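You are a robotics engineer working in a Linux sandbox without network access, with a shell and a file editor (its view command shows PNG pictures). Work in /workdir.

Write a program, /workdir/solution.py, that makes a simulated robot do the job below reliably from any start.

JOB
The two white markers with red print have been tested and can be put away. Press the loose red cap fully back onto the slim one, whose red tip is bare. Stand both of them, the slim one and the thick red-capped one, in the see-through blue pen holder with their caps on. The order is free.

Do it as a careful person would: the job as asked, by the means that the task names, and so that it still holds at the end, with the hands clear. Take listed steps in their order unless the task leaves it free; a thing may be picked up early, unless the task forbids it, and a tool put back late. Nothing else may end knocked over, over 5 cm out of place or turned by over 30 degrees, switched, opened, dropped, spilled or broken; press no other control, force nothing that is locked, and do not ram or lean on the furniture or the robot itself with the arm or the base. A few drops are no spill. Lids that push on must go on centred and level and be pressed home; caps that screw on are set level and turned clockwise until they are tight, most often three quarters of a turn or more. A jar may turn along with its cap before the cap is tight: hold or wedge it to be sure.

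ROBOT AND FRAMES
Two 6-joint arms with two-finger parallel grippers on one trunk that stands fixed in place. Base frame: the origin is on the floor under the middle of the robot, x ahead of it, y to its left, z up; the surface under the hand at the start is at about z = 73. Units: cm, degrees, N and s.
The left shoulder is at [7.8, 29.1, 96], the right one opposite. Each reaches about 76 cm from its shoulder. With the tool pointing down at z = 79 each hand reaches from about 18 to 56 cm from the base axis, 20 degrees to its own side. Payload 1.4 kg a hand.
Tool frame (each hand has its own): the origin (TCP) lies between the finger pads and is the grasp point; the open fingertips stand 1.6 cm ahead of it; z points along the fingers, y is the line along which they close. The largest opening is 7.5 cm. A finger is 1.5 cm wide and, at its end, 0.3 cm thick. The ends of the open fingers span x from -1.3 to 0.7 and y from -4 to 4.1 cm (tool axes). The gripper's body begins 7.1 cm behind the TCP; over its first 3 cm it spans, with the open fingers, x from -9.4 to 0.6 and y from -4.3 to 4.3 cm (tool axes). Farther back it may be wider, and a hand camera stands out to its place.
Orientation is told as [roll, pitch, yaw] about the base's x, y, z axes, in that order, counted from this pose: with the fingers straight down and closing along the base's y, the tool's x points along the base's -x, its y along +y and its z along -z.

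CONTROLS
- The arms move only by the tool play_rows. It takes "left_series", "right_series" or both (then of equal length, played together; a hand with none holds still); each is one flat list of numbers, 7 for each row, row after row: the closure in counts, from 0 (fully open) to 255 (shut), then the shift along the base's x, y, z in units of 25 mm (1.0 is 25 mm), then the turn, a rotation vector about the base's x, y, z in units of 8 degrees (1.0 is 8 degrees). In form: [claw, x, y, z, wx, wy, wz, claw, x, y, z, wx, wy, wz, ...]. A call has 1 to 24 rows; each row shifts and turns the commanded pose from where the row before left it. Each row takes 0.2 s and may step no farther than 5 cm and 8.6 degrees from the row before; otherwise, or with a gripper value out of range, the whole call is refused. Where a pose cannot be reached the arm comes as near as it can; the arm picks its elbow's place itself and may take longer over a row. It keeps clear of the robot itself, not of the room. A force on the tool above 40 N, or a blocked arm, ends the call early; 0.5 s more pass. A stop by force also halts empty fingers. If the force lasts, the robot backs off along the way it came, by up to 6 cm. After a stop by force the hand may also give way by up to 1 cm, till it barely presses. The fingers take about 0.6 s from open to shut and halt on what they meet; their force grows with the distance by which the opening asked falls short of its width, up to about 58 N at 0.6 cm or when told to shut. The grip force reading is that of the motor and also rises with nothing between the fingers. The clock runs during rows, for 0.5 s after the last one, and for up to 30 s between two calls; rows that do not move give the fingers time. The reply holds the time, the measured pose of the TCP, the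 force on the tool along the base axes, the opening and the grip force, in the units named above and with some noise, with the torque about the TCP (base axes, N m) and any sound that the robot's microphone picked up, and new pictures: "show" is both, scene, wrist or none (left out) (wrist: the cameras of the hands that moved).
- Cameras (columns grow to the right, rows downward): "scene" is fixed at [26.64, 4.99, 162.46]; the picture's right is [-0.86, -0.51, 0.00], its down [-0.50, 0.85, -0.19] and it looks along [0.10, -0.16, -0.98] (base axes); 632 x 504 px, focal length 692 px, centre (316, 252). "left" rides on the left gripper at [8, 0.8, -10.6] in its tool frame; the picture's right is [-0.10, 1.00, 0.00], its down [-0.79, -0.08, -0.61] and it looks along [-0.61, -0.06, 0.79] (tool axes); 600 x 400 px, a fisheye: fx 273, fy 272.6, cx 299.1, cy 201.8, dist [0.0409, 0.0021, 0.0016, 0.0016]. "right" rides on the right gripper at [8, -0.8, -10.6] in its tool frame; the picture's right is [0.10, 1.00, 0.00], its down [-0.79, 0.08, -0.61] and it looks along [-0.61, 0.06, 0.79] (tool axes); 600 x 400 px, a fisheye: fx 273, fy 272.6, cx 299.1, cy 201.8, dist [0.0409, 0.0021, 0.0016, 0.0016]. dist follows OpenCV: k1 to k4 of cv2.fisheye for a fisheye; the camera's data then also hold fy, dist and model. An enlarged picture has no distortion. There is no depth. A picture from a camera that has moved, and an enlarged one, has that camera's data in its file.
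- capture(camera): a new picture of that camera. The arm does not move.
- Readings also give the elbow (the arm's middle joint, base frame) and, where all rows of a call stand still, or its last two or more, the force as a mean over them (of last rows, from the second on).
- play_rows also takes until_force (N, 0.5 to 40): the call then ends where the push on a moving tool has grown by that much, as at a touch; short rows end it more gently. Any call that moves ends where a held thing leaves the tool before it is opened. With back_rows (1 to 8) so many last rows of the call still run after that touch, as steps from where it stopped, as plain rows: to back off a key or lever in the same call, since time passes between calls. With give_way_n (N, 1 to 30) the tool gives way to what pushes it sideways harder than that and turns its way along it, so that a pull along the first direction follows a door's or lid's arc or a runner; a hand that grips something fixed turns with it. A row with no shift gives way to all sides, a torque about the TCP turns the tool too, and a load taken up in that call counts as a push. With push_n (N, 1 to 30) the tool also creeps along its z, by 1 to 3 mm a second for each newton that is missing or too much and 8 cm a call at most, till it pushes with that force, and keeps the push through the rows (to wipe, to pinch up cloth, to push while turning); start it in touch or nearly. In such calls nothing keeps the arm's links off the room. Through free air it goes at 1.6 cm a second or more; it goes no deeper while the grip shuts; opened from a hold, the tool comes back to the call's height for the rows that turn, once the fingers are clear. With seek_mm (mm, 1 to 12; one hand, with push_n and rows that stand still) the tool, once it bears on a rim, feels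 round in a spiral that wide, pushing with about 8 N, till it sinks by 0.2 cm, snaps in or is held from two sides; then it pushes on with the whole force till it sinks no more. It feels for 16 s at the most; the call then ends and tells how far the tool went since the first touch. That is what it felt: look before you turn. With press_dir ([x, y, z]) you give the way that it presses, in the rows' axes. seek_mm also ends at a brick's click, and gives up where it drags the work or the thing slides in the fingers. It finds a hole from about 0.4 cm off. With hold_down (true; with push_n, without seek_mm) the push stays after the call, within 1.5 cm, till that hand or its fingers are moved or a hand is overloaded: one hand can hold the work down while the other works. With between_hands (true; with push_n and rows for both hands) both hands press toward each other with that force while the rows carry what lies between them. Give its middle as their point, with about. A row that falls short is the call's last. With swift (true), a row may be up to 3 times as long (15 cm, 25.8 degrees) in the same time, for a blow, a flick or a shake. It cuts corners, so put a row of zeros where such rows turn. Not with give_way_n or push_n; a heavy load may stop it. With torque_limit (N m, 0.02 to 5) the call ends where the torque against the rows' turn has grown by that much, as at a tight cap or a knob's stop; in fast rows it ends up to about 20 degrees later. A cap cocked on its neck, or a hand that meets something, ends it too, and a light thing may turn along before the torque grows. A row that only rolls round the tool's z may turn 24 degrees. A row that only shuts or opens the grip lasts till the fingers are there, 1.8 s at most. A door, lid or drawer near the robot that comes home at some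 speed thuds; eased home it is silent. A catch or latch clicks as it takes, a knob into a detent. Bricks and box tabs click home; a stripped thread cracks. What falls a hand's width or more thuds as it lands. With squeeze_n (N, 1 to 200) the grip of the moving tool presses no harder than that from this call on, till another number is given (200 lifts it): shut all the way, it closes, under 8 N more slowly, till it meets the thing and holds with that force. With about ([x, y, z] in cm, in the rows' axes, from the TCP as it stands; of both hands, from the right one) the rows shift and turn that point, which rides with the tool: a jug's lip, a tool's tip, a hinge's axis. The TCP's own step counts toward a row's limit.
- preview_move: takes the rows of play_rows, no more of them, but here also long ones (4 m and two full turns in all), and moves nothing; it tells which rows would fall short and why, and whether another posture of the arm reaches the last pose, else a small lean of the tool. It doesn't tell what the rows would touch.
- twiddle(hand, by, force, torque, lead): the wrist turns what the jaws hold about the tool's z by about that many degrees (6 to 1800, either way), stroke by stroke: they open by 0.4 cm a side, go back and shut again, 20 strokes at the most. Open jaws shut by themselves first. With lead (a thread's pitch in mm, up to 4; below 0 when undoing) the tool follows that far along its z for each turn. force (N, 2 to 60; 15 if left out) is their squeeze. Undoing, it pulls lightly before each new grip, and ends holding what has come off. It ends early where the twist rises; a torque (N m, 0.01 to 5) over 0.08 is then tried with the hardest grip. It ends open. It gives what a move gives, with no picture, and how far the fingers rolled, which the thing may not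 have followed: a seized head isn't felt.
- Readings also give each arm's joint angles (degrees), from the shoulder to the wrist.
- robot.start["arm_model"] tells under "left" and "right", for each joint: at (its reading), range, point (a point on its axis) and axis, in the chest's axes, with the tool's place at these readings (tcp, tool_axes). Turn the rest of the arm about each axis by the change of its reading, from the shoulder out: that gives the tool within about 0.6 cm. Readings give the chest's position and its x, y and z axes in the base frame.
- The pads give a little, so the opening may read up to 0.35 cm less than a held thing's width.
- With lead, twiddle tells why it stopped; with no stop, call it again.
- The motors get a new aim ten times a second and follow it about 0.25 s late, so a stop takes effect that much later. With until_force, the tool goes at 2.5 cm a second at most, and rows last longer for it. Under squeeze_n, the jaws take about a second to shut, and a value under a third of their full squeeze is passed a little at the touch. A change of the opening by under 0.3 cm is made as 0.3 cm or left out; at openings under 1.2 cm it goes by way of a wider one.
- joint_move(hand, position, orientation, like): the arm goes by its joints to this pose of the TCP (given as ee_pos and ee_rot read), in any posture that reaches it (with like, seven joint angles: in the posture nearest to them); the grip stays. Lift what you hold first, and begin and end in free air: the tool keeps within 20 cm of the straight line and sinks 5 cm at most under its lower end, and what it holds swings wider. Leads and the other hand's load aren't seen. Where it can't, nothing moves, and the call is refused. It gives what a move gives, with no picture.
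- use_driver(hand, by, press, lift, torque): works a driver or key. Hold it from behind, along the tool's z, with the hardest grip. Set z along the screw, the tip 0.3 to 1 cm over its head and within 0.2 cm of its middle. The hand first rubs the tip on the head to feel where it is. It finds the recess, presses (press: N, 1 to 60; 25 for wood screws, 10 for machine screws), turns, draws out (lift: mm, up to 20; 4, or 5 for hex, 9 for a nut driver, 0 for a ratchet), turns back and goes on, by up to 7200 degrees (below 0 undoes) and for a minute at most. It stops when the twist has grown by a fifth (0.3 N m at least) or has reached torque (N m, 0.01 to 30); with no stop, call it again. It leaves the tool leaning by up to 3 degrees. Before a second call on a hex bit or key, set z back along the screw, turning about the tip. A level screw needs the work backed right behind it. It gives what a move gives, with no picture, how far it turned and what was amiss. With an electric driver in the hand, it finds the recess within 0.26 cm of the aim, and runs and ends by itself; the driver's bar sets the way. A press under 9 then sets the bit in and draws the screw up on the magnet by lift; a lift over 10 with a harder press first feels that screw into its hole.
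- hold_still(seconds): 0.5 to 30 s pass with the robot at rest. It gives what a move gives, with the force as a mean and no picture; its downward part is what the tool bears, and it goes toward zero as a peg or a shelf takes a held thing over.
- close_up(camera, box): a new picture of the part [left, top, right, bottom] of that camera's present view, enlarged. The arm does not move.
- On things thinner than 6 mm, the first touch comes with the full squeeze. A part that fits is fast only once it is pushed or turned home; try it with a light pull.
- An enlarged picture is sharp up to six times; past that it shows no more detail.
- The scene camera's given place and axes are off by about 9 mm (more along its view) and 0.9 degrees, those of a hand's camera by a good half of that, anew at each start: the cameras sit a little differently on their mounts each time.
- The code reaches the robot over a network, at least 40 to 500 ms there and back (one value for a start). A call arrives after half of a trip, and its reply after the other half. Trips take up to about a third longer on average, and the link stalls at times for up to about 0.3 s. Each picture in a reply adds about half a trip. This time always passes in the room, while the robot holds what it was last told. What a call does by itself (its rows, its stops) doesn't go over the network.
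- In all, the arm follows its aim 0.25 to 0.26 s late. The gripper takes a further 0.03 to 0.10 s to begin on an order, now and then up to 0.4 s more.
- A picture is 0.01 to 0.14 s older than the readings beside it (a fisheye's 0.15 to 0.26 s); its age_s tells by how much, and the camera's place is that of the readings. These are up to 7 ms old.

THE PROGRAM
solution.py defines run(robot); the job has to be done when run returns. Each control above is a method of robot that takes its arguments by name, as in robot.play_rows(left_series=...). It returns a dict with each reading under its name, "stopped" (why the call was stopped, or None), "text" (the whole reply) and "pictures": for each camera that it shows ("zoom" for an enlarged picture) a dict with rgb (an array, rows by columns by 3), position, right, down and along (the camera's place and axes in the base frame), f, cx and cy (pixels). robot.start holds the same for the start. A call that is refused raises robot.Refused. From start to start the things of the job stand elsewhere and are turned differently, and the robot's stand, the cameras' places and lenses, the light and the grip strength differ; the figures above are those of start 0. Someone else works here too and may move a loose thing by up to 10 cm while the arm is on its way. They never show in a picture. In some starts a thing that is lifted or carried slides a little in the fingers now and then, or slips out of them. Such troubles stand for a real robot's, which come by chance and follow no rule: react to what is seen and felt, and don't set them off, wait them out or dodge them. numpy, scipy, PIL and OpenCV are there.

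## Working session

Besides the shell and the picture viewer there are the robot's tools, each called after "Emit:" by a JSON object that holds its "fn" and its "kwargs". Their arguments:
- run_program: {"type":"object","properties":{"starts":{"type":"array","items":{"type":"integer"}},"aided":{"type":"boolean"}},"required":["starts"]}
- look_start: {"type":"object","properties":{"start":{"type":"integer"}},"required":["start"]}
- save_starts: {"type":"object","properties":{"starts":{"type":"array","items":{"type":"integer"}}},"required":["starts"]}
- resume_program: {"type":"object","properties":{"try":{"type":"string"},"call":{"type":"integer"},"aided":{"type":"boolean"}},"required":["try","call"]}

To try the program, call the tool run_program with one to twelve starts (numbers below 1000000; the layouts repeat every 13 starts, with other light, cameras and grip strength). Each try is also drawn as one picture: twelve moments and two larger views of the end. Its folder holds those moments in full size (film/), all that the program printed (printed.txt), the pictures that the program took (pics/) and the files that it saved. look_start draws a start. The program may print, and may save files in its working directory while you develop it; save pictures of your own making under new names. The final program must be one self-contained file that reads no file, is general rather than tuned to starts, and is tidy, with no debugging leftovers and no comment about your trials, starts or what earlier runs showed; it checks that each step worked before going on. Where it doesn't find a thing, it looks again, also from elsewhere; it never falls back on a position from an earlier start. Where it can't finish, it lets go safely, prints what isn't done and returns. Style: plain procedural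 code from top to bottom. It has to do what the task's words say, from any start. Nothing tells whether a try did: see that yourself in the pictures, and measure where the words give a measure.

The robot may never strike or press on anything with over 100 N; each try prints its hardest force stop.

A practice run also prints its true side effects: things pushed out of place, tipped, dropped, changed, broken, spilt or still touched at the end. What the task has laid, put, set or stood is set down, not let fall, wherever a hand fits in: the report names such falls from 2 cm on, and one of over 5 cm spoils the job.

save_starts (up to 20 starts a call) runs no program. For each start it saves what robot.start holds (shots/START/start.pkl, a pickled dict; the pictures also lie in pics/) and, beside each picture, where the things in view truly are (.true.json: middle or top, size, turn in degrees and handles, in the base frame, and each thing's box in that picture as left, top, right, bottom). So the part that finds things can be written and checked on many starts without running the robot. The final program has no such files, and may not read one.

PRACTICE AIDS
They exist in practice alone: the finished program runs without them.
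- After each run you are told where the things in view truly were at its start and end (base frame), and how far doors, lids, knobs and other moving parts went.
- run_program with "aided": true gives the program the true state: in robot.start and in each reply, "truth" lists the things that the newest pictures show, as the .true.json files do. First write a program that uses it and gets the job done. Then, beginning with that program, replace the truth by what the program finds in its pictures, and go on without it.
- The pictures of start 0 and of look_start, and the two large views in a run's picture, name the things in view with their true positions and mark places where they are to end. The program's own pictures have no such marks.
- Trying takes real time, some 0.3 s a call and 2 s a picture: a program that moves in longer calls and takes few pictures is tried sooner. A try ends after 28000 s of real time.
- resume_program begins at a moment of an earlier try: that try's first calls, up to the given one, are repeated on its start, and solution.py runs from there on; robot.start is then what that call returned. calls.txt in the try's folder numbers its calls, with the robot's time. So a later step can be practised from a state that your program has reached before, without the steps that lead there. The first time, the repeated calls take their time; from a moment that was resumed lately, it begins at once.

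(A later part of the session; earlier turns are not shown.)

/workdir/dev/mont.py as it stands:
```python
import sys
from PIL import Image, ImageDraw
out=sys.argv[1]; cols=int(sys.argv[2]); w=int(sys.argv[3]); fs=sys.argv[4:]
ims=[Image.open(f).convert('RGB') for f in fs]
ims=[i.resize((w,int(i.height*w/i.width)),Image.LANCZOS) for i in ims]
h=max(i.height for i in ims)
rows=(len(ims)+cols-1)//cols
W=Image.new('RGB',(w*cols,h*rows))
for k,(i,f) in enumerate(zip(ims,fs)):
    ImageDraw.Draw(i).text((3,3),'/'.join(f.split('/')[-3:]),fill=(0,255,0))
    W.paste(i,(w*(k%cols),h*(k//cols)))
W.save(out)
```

Emit:
{"fn": "run_program", "kwargs": {"starts": [3], "aided": true}}

```text
start 3: the program ran to its end; ended at 337 s after 229 calls; force stops 0; side effects: none; picture: runs/010_start3/film.png
truly, at the start (base frame, cm): red ink permanent marker middle [39.8, 5.4, 73.8], turned 179.0 degrees; pen holder top [50.2, -4.5, 73.4], turned 12.0 degrees; red ink slim permanent marker middle [40.0, -11.6, 73.6], turned 180.0 degrees; refillable permanent marker cap middle [41.8, 16.4, 73.8], turned 117.0 degrees; black ink refillable permanent marker middle [46.4, 18.7, 73.8], turned 117.0 degrees; rubber stamp middle [44.0, 32.0, 76.9], turned -160.0 degrees; permanent marker cap middle [39.7, 0.3, 73.8], turned 179.0 degrees; slim permanent marker cap middle [29.9, -3.0, 75.1], turned 180.0 degrees; pen holder middle [50.2, -4.5, 78.4], turned 12.0 degrees; fineliner middle [49.3, -10.6, 73.5], turned -139.0 degrees; slim permanent marker cap middle [60.9, 4.3, 73.7], turned 28.0 degrees; slim whiteboard marker cap middle [64.3, 8.5, 73.7], turned 20.0 degrees; fineliner cap middle [52.8, -14.5, 73.6], turned -139.0 degrees; block of packing slips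 middle [59.0, 37.5, 73.5], turned -172.0 degrees; black ink slim permanent marker middle [63.3, -0.2, 73.7], turned 28.0 degrees; gel pen cap middle [68.2, 9.3, 73.6], turned -163.0 degrees
truly, at the end (base frame, cm): red ink permanent marker middle [53.3, -3.7, 80.0], turned -67.0 degrees; pen holder top [50.5, -4.1, 73.4], turned 6.0 degrees; red ink slim permanent marker middle [48.3, -3.1, 79.9], turned -48.0 degrees; rubber stamp middle [44.0, 32.0, 76.9], turned -160.0 degrees; refillable permanent marker cap middle [41.8, 16.4, 73.8], turned 117.0 degrees; black ink refillable permanent marker middle [46.4, 18.7, 73.8], turned 117.0 degrees; ink pad middle [45.0, 46.0, 73.8], turned 180.0 degrees; slim permanent marker cap middle [48.3, -3.1, 85.0], turned 50.0 degrees; fineliner middle [49.3, -10.6, 73.5], turned -139.0 degrees; fineliner cap middle [52.8, -14.5, 73.6], turned -139.0 degrees; curled top note middle [58.7, -22.2, 75.9], its own corners [[63.0, -21.7, 79.0], [54.7, -23.8, 79.0], [54.8, -24.6, 73.6], [63.2, -22.5, 73.6]], 36% lying open; permanent marker cap middle [53.3, -3.8, 85.2], turned -67.0 degrees; pen holder middle [50.5, -4.1, 78.4], turned 6.0 degrees; click pen middle [58.0, -21.2, 74.0], turned 104.0 degrees; sticky note pad middle [58.2, -20.2, 73.3], turned -166.0 degrees; block of packing slips middle [59.0, 37.5, 73.5], turned -172.0 degrees
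6] travel right [ 35.36 -13.97  81.69] rows 17 spare 0.3
[279|188]    pick slim mid [ 36.82 -17.68  73.51] axis [-0.5   0.87  0.03] score 0.94 at [ 35.53 -13.95  81.91]
[281|190]    pick slim mid [ 36.88 -17.73  73.6 ] axis [-0.5   0.87  0.03] score 0.91 at [ 34.47 -13.04  77.98]
[289|197]    touch -0.28
[292|199]    gap 1.37
[294|201]    grip right {name: slim, foot: ([11.43,  0.  ,  4.36]), axis: ([-0.96,  0.  , -0.28]), score: 1.0} -> {name: slim, foot: ([11.53, -0.17,  4.65]), axis: ([-0.95,  0.01, -0.31]), score: 0.75} gap 1.37
[294|201] insertion right ((0.20), ([-2.46, -0.12,  0.  ]), ([0.17, 0.98, 0.  ]))
[294|201] lookout ((1.47), (([48.73, 10.94, 98.37]), ([[-0.22,  0.97,  0.12],[ 0.71,  0.24, -0.66],[-0.67, -0.06, -0.74]])))
[294|201] travel left [48.73 10.94 98.37] rows 10 spare 8.14
[297|202] travel right [ 48.23  -5.09 101.8 ] rows 21 spare 0.17
[302|204]    grip right {name: slim, foot: ([11.53, -0.17,  4.65]), axis: ([-0.95,  0.01, -0.31]), score: 0.75} -> {name: slim, foot: ([11.54, -0.12,  4.71]), axis: ([-0.95,  0.01, -0.31]), score: 0.72} gap 1.37
[302|205]    watch {top: ([51.71, -6.15, 84.49]), spin: (408.39), score: 0.51, tilt: ([ 0.33, -0.82])} slim mid [49.11 -7.7  96.1 ] axis [-0.04  0.03  1.  ] score 0.44 own slim mid [48.77 -5.25 95.2 ] axis [0.02 0.02 1.  ] score 0.73
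[302|205]    holder for hand [51.03 -3.64 83.58] [51.   -3.51 83.66] butt [48.66 -5.37 88.4 ]
[302|205] TRUTH thick [53.1, -3.9, 80.0] y-62 t0; slim [48.5, -5.3, 94.7] y-47 t3; holder [50.3, -4.5, 78.4] y11 t0
[302|205] enter miss [ 0.32 -1.62  4.75] offset [-2.46 -0.02  0.  ]
[308|209]    watch {top: ([51.68, -5.95, 84.61]), spin: (48.52), score: 0.51, tilt: ([-0.  , -1.08])} slim mid [49.24 -6.41 92.17] axis [-0.05  0.01  1.  ] score 0.49 own slim mid [48.49 -3.51 91.57] axis [0. 0. 1.] score 0.73
[308|209]    holder for hand [50.59 -3.04 84.01] [50.6  -3.09 83.99] butt [48.47 -3.54 84.77]
[308|209] TRUTH thick [53.1, -3.9, 80.0] y-62 t0; slim [48.3, -3.8, 91.1] y-48 t2; holder [50.3, -4.5, 78.4] y11 t0
[308|209] enter miss [ 0.37 -0.38  0.79] offset [-2.46 -0.03  0.  ]
[315|214]    rim -1.6
[324|222]    floor -0.04
[329|226]    in holder left slim mid [49.76 -3.23 81.49] axis [-0.06 -0.02  1.  ] score 0.97
[329|226] travel left [25. 30. 95.] rows 10 spare 4.44
[333|227] travel right [ 25. -30.  95.] rows 14 spare 0.3
[336|229] TRUTH thick [53.3, -3.7, 80.0] y-67 t0; slim [48.3, -3.1, 79.9] y-48 t0; cap [48.3, -3.1, 85.0] y50 t0; holder [50.5, -4.1, 78.4] y6 t0
```

```bash
cd /workdir; cut -c1-300 runs/010_start3/printed.txt | grep -v "travel\|  find\|  holder {" | sed -n 4,135p
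```

```text
[14|12]    pick thick mid [40.42  3.32 74.23] axis [-0.04 -1.    0.01] score 0.93 at [40.88 -0.86 82.58]
[17|14]    pick thick mid [40.22  3.35 74.26] axis [-0.05 -1.    0.01] score 0.91 at [40.09 -1.82 77.97]
[30|25]    touch -0.57
[32|27]    gap 1.65
[34|29]    grip left {name: thick, foot: ([12.03,  0.  ,  2.73]), axis: ([-0.99,  0.  , -0.14]), score: 1.0} -> {name: thick, foot: ([12.17,  0.25,  3.08]), axis: ([-0.98,  0.02, -0.18]), score: 0.85} gap 1.65
[34|29] insertion left ((0.22), ([2.46, 0.15, 0.  ]), ([0., 1., 0.]))
[34|29] lookout ((1.50), (([ 48.67, -21.27,  98.46]), ([[-0.22, -0.97,  0.12],[-0.71,  0.24,  0.66],[-0.67,  0.07, -0.74]])))
[43|32]    grip left {name: thick, foot: ([12.17,  0.25,  3.08]), axis: ([-0.98,  0.02, -0.18]), score: 0.85} -> {name: thick, foot: ([12.14,  0.33,  3.13]), axis: ([-0.98,  0.01, -0.19]), score: 0.74} gap 1.65
[43|33]    watch {top: ([50.11, -4.29, 84.49]), spin: (52.76), score: 0.69, tilt: ([0.53, 0.48])} thick mid [54.09 -4.8  93.5 ] axis [ 0.06 -0.02  1.  ] score 0.57 own thick mid [53.83 -5.18 94.75] axis [-0.02  0.    1.  ] score 0.74
[43|33]    holder for hand [50.4  -4.8  85.73] [50.5  -4.03 85.31] butt [53.94 -5.19 87.83]
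[43|33] TRUTH thick [54.0, -5.3, 92.6] y-51 t3; slim [40.0, -11.6, 73.6] y180 t90; holder [50.2, -4.5, 78.4] y12 t0
[43|33] enter miss [ 0.79 -1.35  2.51] offset [2.45 0.22 0.  ]
[48|37]    watch {top: ([50.13, -4.09, 84.39]), spin: (52.36), score: 0.75, tilt: ([1.16, 0.65])} thick mid [53.12 -3.34 92.45] axis [ 0.08 -0.02  1.  ] score 0.61 own thick mid [52.87 -3.79 93.69] axis [0. 0. 1.] score 0.74
[48|37]    holder for hand [50.42 -4.7  85.6 ] [50.51 -3.99 85.21] butt [52.86 -3.81 86.76]
[48|37] TRUTH thick [53.1, -3.8, 91.5] y-51 t4; slim [40.0, -11.6, 73.6] y180 t90; holder [50.2, -4.5, 78.4] y12 t0
[48|37] enter miss [-0.08  0.01  1.56] offset [2.45 0.2  0.  ]
[59|46]    rim -1.75
[68|53]    floor 0.5
[72|57]    in holder right thick mid [52.89 -3.77 81.04] axis [ 0.   -0.03  1.  ] score 0.95
[80|63] SURVEY [51.56 -5.15 83.9 ] [bare mid [ 40.91 -12.14  73.65] axis [-0.02 -1.    0.  ] score 0.90, cap mid [30.93 -3.37 75.15] axis [0. 0. 1.] score 0.94]
[80|63] TRUTH thick [53.1, -3.9, 80.0] y-62 t0; slim [40.0, -11.6, 73.6] y180 t90; cap [29.9, -3.0, 75.1] y180 t0; holder [50.3, -4.5, 78.4] y11 t0
[80|63] take cap ((0.01), left, {name: cap, foot: ([0.67, 0.  , 3.41]), axis: ([-0.37,  0.  , -0.93]), score: 1.0}, ([ 0.94, -0.34,  0.  ]))
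[87|65]    pick cap mid [30.18 -5.55 75.54] axis [-0.04  0.03  1.  ] score 0.96 at [31.2  -2.38 83.6 ]
[89|67]    pick cap mid [29.98 -5.37 75.73] axis [-0.04  0.01  1.  ] score 0.85 at [30.64 -5.44 80.05]
[97|71]    gap 1.39
[99|73]    grip left {name: cap, foot: ([0.67, 0.  , 3.41]), axis: ([-0.37,  0.  , -0.93]), score: 1.0} -> {name: cap, foot: ([0.72, 0.55, 3.3 ]), axis: ([-0.39,  0.  , -0.92]), score: 0.73} gap 1.39
[104|74] take bare ((0.11), right, {name: bare, foot: ([-7.35,  0.  ,  3.57]), axis: ([ 0.94,  0.  , -0.34]), score: 1.0}, ([-1.  ,  0.02,  0.  ]))
[107|76]    pick bare mid [ 39.8  -11.13  73.91] axis [ 0.   -1.   -0.01] score 0.94 at [ 41.13 -13.99  82.13]
[110|78]    pick bare mid [ 39.84 -11.26  73.85] axis [-0.   -1.   -0.01] score 0.90 at [ 39.88 -12.9   77.59]
[117|84]    touch 0.03
[120|86]    gap 1.12
[121|88]    grip right {name: bare, foot: ([-7.35,  0.  ,  3.57]), axis: ([ 0.94,  0.  , -0.34]), score: 1.0} -> {name: bare, foot: ([-7.24,  0.11,  3.53]), axis: ([ 0.94, -0.01, -0.34]), score: 0.61} gap 1.12
[121|88] capping ((0.55), ([31., -4., 73.]), ([0.87, 0.5 , 0.  ]), ([ 0.82, -0.57,  0.  ]))
[129|91]    grip right {name: bare, foot: ([-7.24,  0.11,  3.53]), axis: ([ 0.94, -0.01, -0.34]), score: 0.61} -> {name: bare, foot: ([-6.67,  0.03,  4.12]), axis: ([ 0.91, -0.01, -0.42]), score: 0.55} gap 1.12
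[137|97] stand 0.68
[141|99]    grip left {name: cap, foot: ([0.72, 0.55, 3.3 ]), axis: ([-0.39,  0.  , -0.92]), score: 0.73} -> {name: cap, foot: ([0.72, 0.57, 3.33]), axis: ([-0.39,  0.01, -0.92]), score: 0.80} gap 1.39
[141|101]    sight bare mid [31.27 -3.87 80.13] axis [ 0.01 -0.04  1.  ] score 0.75 cap mid [31.25 -3.56 91.24] axis [-0.  0.  1.] score 0.00 cap mid [31.25 -3.57 91.25] axis [-0.  0.  1.] score 0.64 bare mid [31.64 -4.36 81.53] axis [ 0.01 -0.04  1.  ] score 0.51 bare mid [32.31 -4.84 81.56] axis [
[154|106] SURVEY [51.56 -5.15 83.9 ] []
[154|106] TRUTH thick [53.1, -3.9, 80.0] y-62 t0; slim [32.2, -23.8, 86.7] y97 t81; cap [30.5, 24.1, 86.4] y-70 t13; holder [50.3, -4.5, 78.4] y11 t0
[154|106] capping ((0.65), ([31., -4., 73.]), ([0.9 , 0.44, 0.  ]), ([ 0.82, -0.57,  0.  ]))
[160|108]    grip right {name: bare, foot: ([-6.67,  0.03,  4.12]), axis: ([ 0.91, -0.01, -0.42]), score: 0.55} -> {name: bare, foot: ([-7.16, -0.02,  3.75]), axis: ([ 0.94, -0.  , -0.35]), score: 0.56} gap 1.12
[167|114] stand 0.34
[171|116]    grip left {name: cap, foot: ([0.72, 0.57, 3.33]), axis: ([-0.39,  0.01, -0.92]), score: 0.80} -> {name: cap, foot: ([0.7 , 0.57, 3.3 ]), axis: ([-0.38,  0.01, -0.92]), score: 0.79} gap 1.39
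[171|118]    sight bare mid [31.17 -3.78 79.74] axis [ 0.01 -0.03  1.  ] score 0.75 cap mid [31.2  -3.38 90.94] axis [-0.01 -0.    1.  ] score 0.00 cap mid [31.2  -3.39 90.94] axis [-0.01 -0.    1.  ] score 0.64 bare mid [31.67 -4.12 79.72] axis [ 0.01 -0.03  1.  ] score 0.07 bare mid [32.15 -4.45 7
[184|123] SURVEY [51.56 -5.15 83.9 ] []
[184|123] TRUTH thick [53.1, -3.9, 80.0] y-62 t0; slim [32.2, -23.9, 86.6] y97 t81; cap [30.6, 24.2, 86.4] y-70 t13; holder [50.3, -4.5, 78.4] y11 t0
[184|123] capping ((0.51), ([31., -4., 73.]), ([0.87, 0.5 , 0.  ]), ([ 0.77, -0.64,  0.  ]))
[190|125]    grip right {name: bare, foot: ([-7.16, -0.02,  3.75]), axis: ([ 0.94, -0.  , -0.35]), score: 0.56} -> {name: bare, foot: ([-7.25, -0.03,  3.75]), axis: ([ 0.94, -0.  , -0.34]), score: 0.53} gap 1.12
[198|131] stand 0.29
[202|133]    grip left {name: cap, foot: ([0.7 , 0.57, 3.3 ]), axis: ([-0.38,  0.01, -0.92]), score: 0.79} -> {name: cap, foot: ([0.72, 0.58, 3.34]), axis: ([-0.38,  0.01, -0.93]), score: 0.80} gap 1.39
[202|135]    sight bare mid [31.22 -3.69 79.69] axis [ 0.   -0.02  1.  ] score 0.76 cap mid [32.31 -3.02 91.24] axis [-0.05 -0.02  1.  ] score 0.87 cap mid [31.32 -3.46 90.74] axis [-0.01  0.    1.  ] score 0.74 bare mid [31.29 -5.37 80.67] axis [ 0.   -0.02  1.  ] score 0.66 bare mid [31.66 -5.71 8
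[202|135]    offset [0.63 2.89 2.36] resid [-0.01  0.02 -0.01 -0.02] tilts [-2.66 -3.65] lean [-0.77 -7.56 -0.  ]
[202|135] align 0 miss 3.01 gap 2.29 angle 7.53
[202|135] TRUTH slim [31.0, -3.8, 79.4] y63 t1; cap [31.5, -1.3, 90.2] y162 t3
[209|141]    sight bare mid [31.24 -3.67 79.68] axis [ 0.   -0.03  1.  ] score 0.78 cap mid [31.15 -3.99 89.18] axis [0.11 0.03 0.99] score 0.68 cap mid [30.63 -6.08 89.79] axis [0.02 0.13 0.99] score 0.65 bare mid [30.87 -5.92 80.08] axis [ 0.   -0.03  1.  ] score 0.75 bare mid [31.29 -6.26 80.09] 
[209|141]    offset [-0.3  -0.31  1.14] resid [-0.    0.01 -0.   -0.02] tilts [ 7.02 -0.54] lean [5.03 5.63 0.  ]
[209|141] align 1 miss 0.41 gap 1.14 angle 7.52
[209|141] TRUTH slim [31.0, -3.8, 79.4] y63 t1; cap [30.8, -3.9, 88.9] y161 t8
[215|146]    sight bare mid [31.24 -3.66 79.69] axis [ 0.   -0.02  1.  ] score 0.77 cap mid [31.4  -3.9  88.95] axis [ 0.01 -0.03  1.  ] score 0.64 cap mid [30.68 -5.97 89.3 ] axis [-0.08  0.04  1.  ] score 0.53 bare mid [30.77 -5.91 80.04] axis [ 0.   -0.02  1.  ] score 0.70 bare mid [31.18 -6.23 8
[215|146]    offset [0.1  0.01 0.76] resid [-0.    0.01 -0.   -0.01] tilts [0.49 0.98] lean [-0.1   1.47  0.  ]
[215|146] align 2 miss 0.1 gap 0.76 angle 1.48
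[215|146] TRUTH slim [31.0, -3.8, 79.4] y63 t1; cap [30.9, -3.7, 88.6] y161 t2
[218|147]    slide 4.08 [ 0.03 -0.19 -0.  ] lag 0.52 R [31.76 -4.62 81.4 ]
[219|148]    slide 3.74 [ 0.03 -0.11 -0.  ] lag 0.54 R [31.77 -4.62 81.4 ]
[220|149]    slide 3.39 [-0.06 -0.06 -0.  ] lag 0.54 R [31.77 -4.62 81.4 ]
[221|150]    slide 3.09 [ 0.04 -0.03 -0.  ] lag 0.59 R [31.77 -4.61 81.4 ]
[222|151]    slide 2.72 [0.03 0.02 0.  ] lag 0.56 R [31.77 -4.61 81.4 ]
[223|152]    slide 2.39 [ 0.03 -0.05 -0.  ] lag 0.59 R [31.77 -4.61 81.39]
[224|153]    slide 2.04 [-0.03 -0.06 -0.  ] lag 0.59 R [31.77 -4.61 81.39]
[225|154]    slide 1.72 [-0.08  0.06  0.  ] lag 0.61 R [31.77 -4.61 81.39]
[226|155]    slide 1.4 [-0.06  0.02  0.  ] lag 0.64 R [31.77 -4.61 81.39]
[227|156]    slide 1.05 [-0.04 -0.01 -0.  ] lag 0.64 R [31.77 -4.6  81.39]
[228|157]    slide 0.65 [ 0.   -0.01 -0.  ] lag 0.59 R [31.77 -4.6  81.39]
[230|158]    slide 0.32 [0.03 0.06 0.  ] lag 0.61 R [31.77 -4.6  81.39]
[231|159]    slide 0.16 [0.03 0.03 0.  ] lag 0.8 R [31.77 -4.6  81.39]
[232|160]    slide 0.13 [0.03 0.02 0.  ] lag 1.12 R [31.77 -4.6  81.39]
[232|161]    seat cap mid [31.23 -3.79 84.81] axis [-0.   -0.03  1.  ] score 0.52 9.33
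[232|161] short 0.13 9.33
[234|162]    press 8 [-0.09  0.11 -0.06] [0.2  0.07 0.13] F [1.1, -2.1, 8.2] R [31.78 -4.6  81.38]
[234|162] TRUTH slim [31.0, -3.7, 79.4] y63 t1; cap [30.8, -3.7, 84.6] y161 t2
[236|163]    press 14 [-0.2   0.24 -0.22] [0.85 0.5  0.15] F [-3.1, 3.5, 13.4] R [31.77 -4.59 81.37]
[236|163] TRUTH slim [31.0, -3.7, 79.4] y63 t1; cap [30.8, -3.7, 84.6] y161 t2
[237|164] TEXT [heard: snap]
[237|164]    press 20 [-0.23  0.3  -0.42] [1.23 0.78 0.07] F [-0.9, 0.0, 19.3] R [31.78 -4.59 81.36]
[237|164] TRUTH slim [31.0, -3.7, 79.4] y63 t1; cap [30.8, -3.7, 84.6] y161 t2
[239|165]    press 26 [-0.39  0.51 -0.84] [2.12 1.5  0.16] F [-1.5, -0.2, 25.6] R [31.78 -4.59 81.38]
[239|165] TRUTH slim [31.0, -3.7, 79.4] y63 t1; cap [30.8, -3.7, 84.6] y161 t2
[240|166]    press 32 [-0.48  0.54 -1.18] [2.83 2.01 0.15] F [-0.9, -1.2, 32.5] R [31.78 -4.59 81.37]
[240|166] TRUTH slim [31.0, -3.7, 79.4] y63 t1; cap [30.8, -3.7, 84.6] y161 t2
[244|168]    seat cap mid [31.26 -3.76 84.78] axis [ 0.   -0.03  1.  ] score 0.51 9.3
[252|171] put down 0.6
[264|179]    set down 0.02
[272|186] SURVEY [51.56 -5.15 83.9 ] [slim mid [ 37.98 -18.68  73.65] axis [-0.49  0.87  0.  ] score 0.92]
[272|186] TRUTH thick [53.1, -3.9, 80.0] y-62 t0; slim [37.5, -18.4, 73.7] y30 t90; cap [34.9, -14.0, 73.6] y-150 t90; holder [50.3, -4.5, 78.4] y11 t0
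[272|186] take slim ((0.31), right, {name: slim, foot: ([11.43,  0.  ,  4.36]), axis: ([-0.96,  0.  , -0.28]), score: 1.0}, ([-0.87, -0.49,  0.  ]))
[279|188]    pick slim mid [ 36.82 -17.68  73.51] axis [-0.5   0.87  0.03] score 0.94 at [ 35.53 -13.95  81.91]
[281|190]    pick slim mid [ 36.88 -17.73  73.6 ] axis [-0.5   0.87  0.03] score 0.91 at [ 34.47 -13.04  77.98]
[289|197]    touch -0.28
[292|199]    gap 1.37
[294|201]    grip right {name: slim, foot: ([11.43,  0.  ,  4.36]), axis: ([-0.96,  0.  , -0.28]), score: 1.0} -> {name: slim, foot: ([11.53, -0.17,  4.65]), axis: ([-0.95,  0.01, -0.31]), score: 0.75} gap 1.37
[294|201] insertion right ((0.20), ([-2.46, -0.12,  0.  ]), ([0.17, 0.98, 0.  ]))
[294|201] lookout ((1.47), (([48.73, 10.94, 98.37]), ([[-0.22,  0.97,  0.12],[ 0.71,  0.24, -0.66],[-0.67, -0.06, -0.74]])))
[302|204]    grip right {name: slim, foot: ([11.53, -0.17,  4.65]), axis: ([-0.95,  0.01, -0.31]), score: 0.75} -> {name: slim, foot: ([11.54, -0.12,  4.71]), axis: ([-0.95,  0.01, -0.31]), score: 0.72} gap 1.37
[302|205]    watch {top: ([51.71, -6.15, 84.49]), spin: (408.39), score: 0.51, tilt: ([ 0.33, -0.82])} slim mid [49.11 -7.7  96.1 ] axis [-0.04  0.03  1.  ] score 0.44 own slim mid [48.77 -5.25 95.2 ] axis [0.02 0.02 1.  ] score 0.73
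[302|205]    holder for hand [51.03 -3.64 83.58] [51.   -3.51 83.66] butt [48.66 -5.37 88.4 ]
[302|205] TRUTH thick [53.1, -3.9, 80.0] y-62 t0; slim [48.5, -5.3, 94.7] y-47 t3; holder [50.3, -4.5, 78.4] y11 t0
[302|205] enter miss [ 0.32 -1.62  4.75] offset [-2.46 -0.02  0.  ]
[308|209]    watch {top: ([51.68, -5.95, 84.61]), spin: (48.52), score: 0.51, tilt: ([-0.  , -1.08])} slim mid [49.24 -6.41 92.17] axis [-0.05  0.01  1.  ] score 0.49 own slim mid [48.49 -3.51 91.57] axis [0. 0. 1.] score 0.73
[308|209]    holder for hand [50.59 -3.04 84.01] [50.6  -3.09 83.99] butt [48.47 -3.54 84.77]
[308|209] TRUTH thick [53.1, -3.9, 80.0] y-62 t0; slim [48.3, -3.8, 91.1] y-48 t2; holder [50.3, -4.5, 78.4] y11 t0
[308|209] enter miss [ 0.37 -0.38  0.79] offset [-2.46 -0.03  0.  ]
[315|214]    rim -1.6
[324|222]    floor -0.04
[329|226]    in holder left slim mid [49.76 -3.23 81.49] axis [-0.06 -0.02  1.  ] score 0.97
[336|229] TRUTH thick [53.3, -3.7, 80.0] y-67 t0; slim [48.3, -3.1, 79.9] y-48 t0; cap [48.3, -3.1, 85.0] y50 t0; holder [50.5, -4.1, 78.4] y6 t0
```

```bash
cd /workdir && ls runs/010_start3/fit*.jpg | xargs -n1 basename | sed 's/fit_0//;s/.jpg//' | tr '\n' ' '; ls runs/010_start3/*.pkl | grep state; python3 dev/mont.py dev/a.png 5 360 $(ls runs/010_start3/fit*.jpg | sed -n '22,23p;41,58p')
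```

```text
01_holder 02_thick 03_thick 04_thick 05_thick 06_bare 07_cap 08_thick 09_thick 10_thick 11_thick 12_holder 13_thick 14_holder 15_thick 16_thick 17_holder 18_bare 19_cap 20_cap 21_cap 22_cap 23_bare 24_bare 25_bare 26_bare 27_cap 28_bare 29_cap 30_bare 31_bare 32_holder 33_bare 34_cap 35_bare 36_cap 37_bare 38_bare 39_holder 40_bare 41_cap 42_bare 43_cap 44_cap 45_bare 46_bare 47_bare 48_cap 49_cap 50_bare 51_bare 52_bare 53_cap 54_cap 55_bare 56_bare 57_cap 58_cap 59_holder 60_slim 61_slim 62_slim 63_slim 64_slim 65_holder 66_slim 67_holder 68_slim 69_slim runs/010_start3/state_032_insert.pkl
runs/010_start3/state_099_align.pkl
runs/010_start3/state_116_align.pkl
runs/010_start3/state_133_align.pkl
runs/010_start3/state_204_insert.pkl
```

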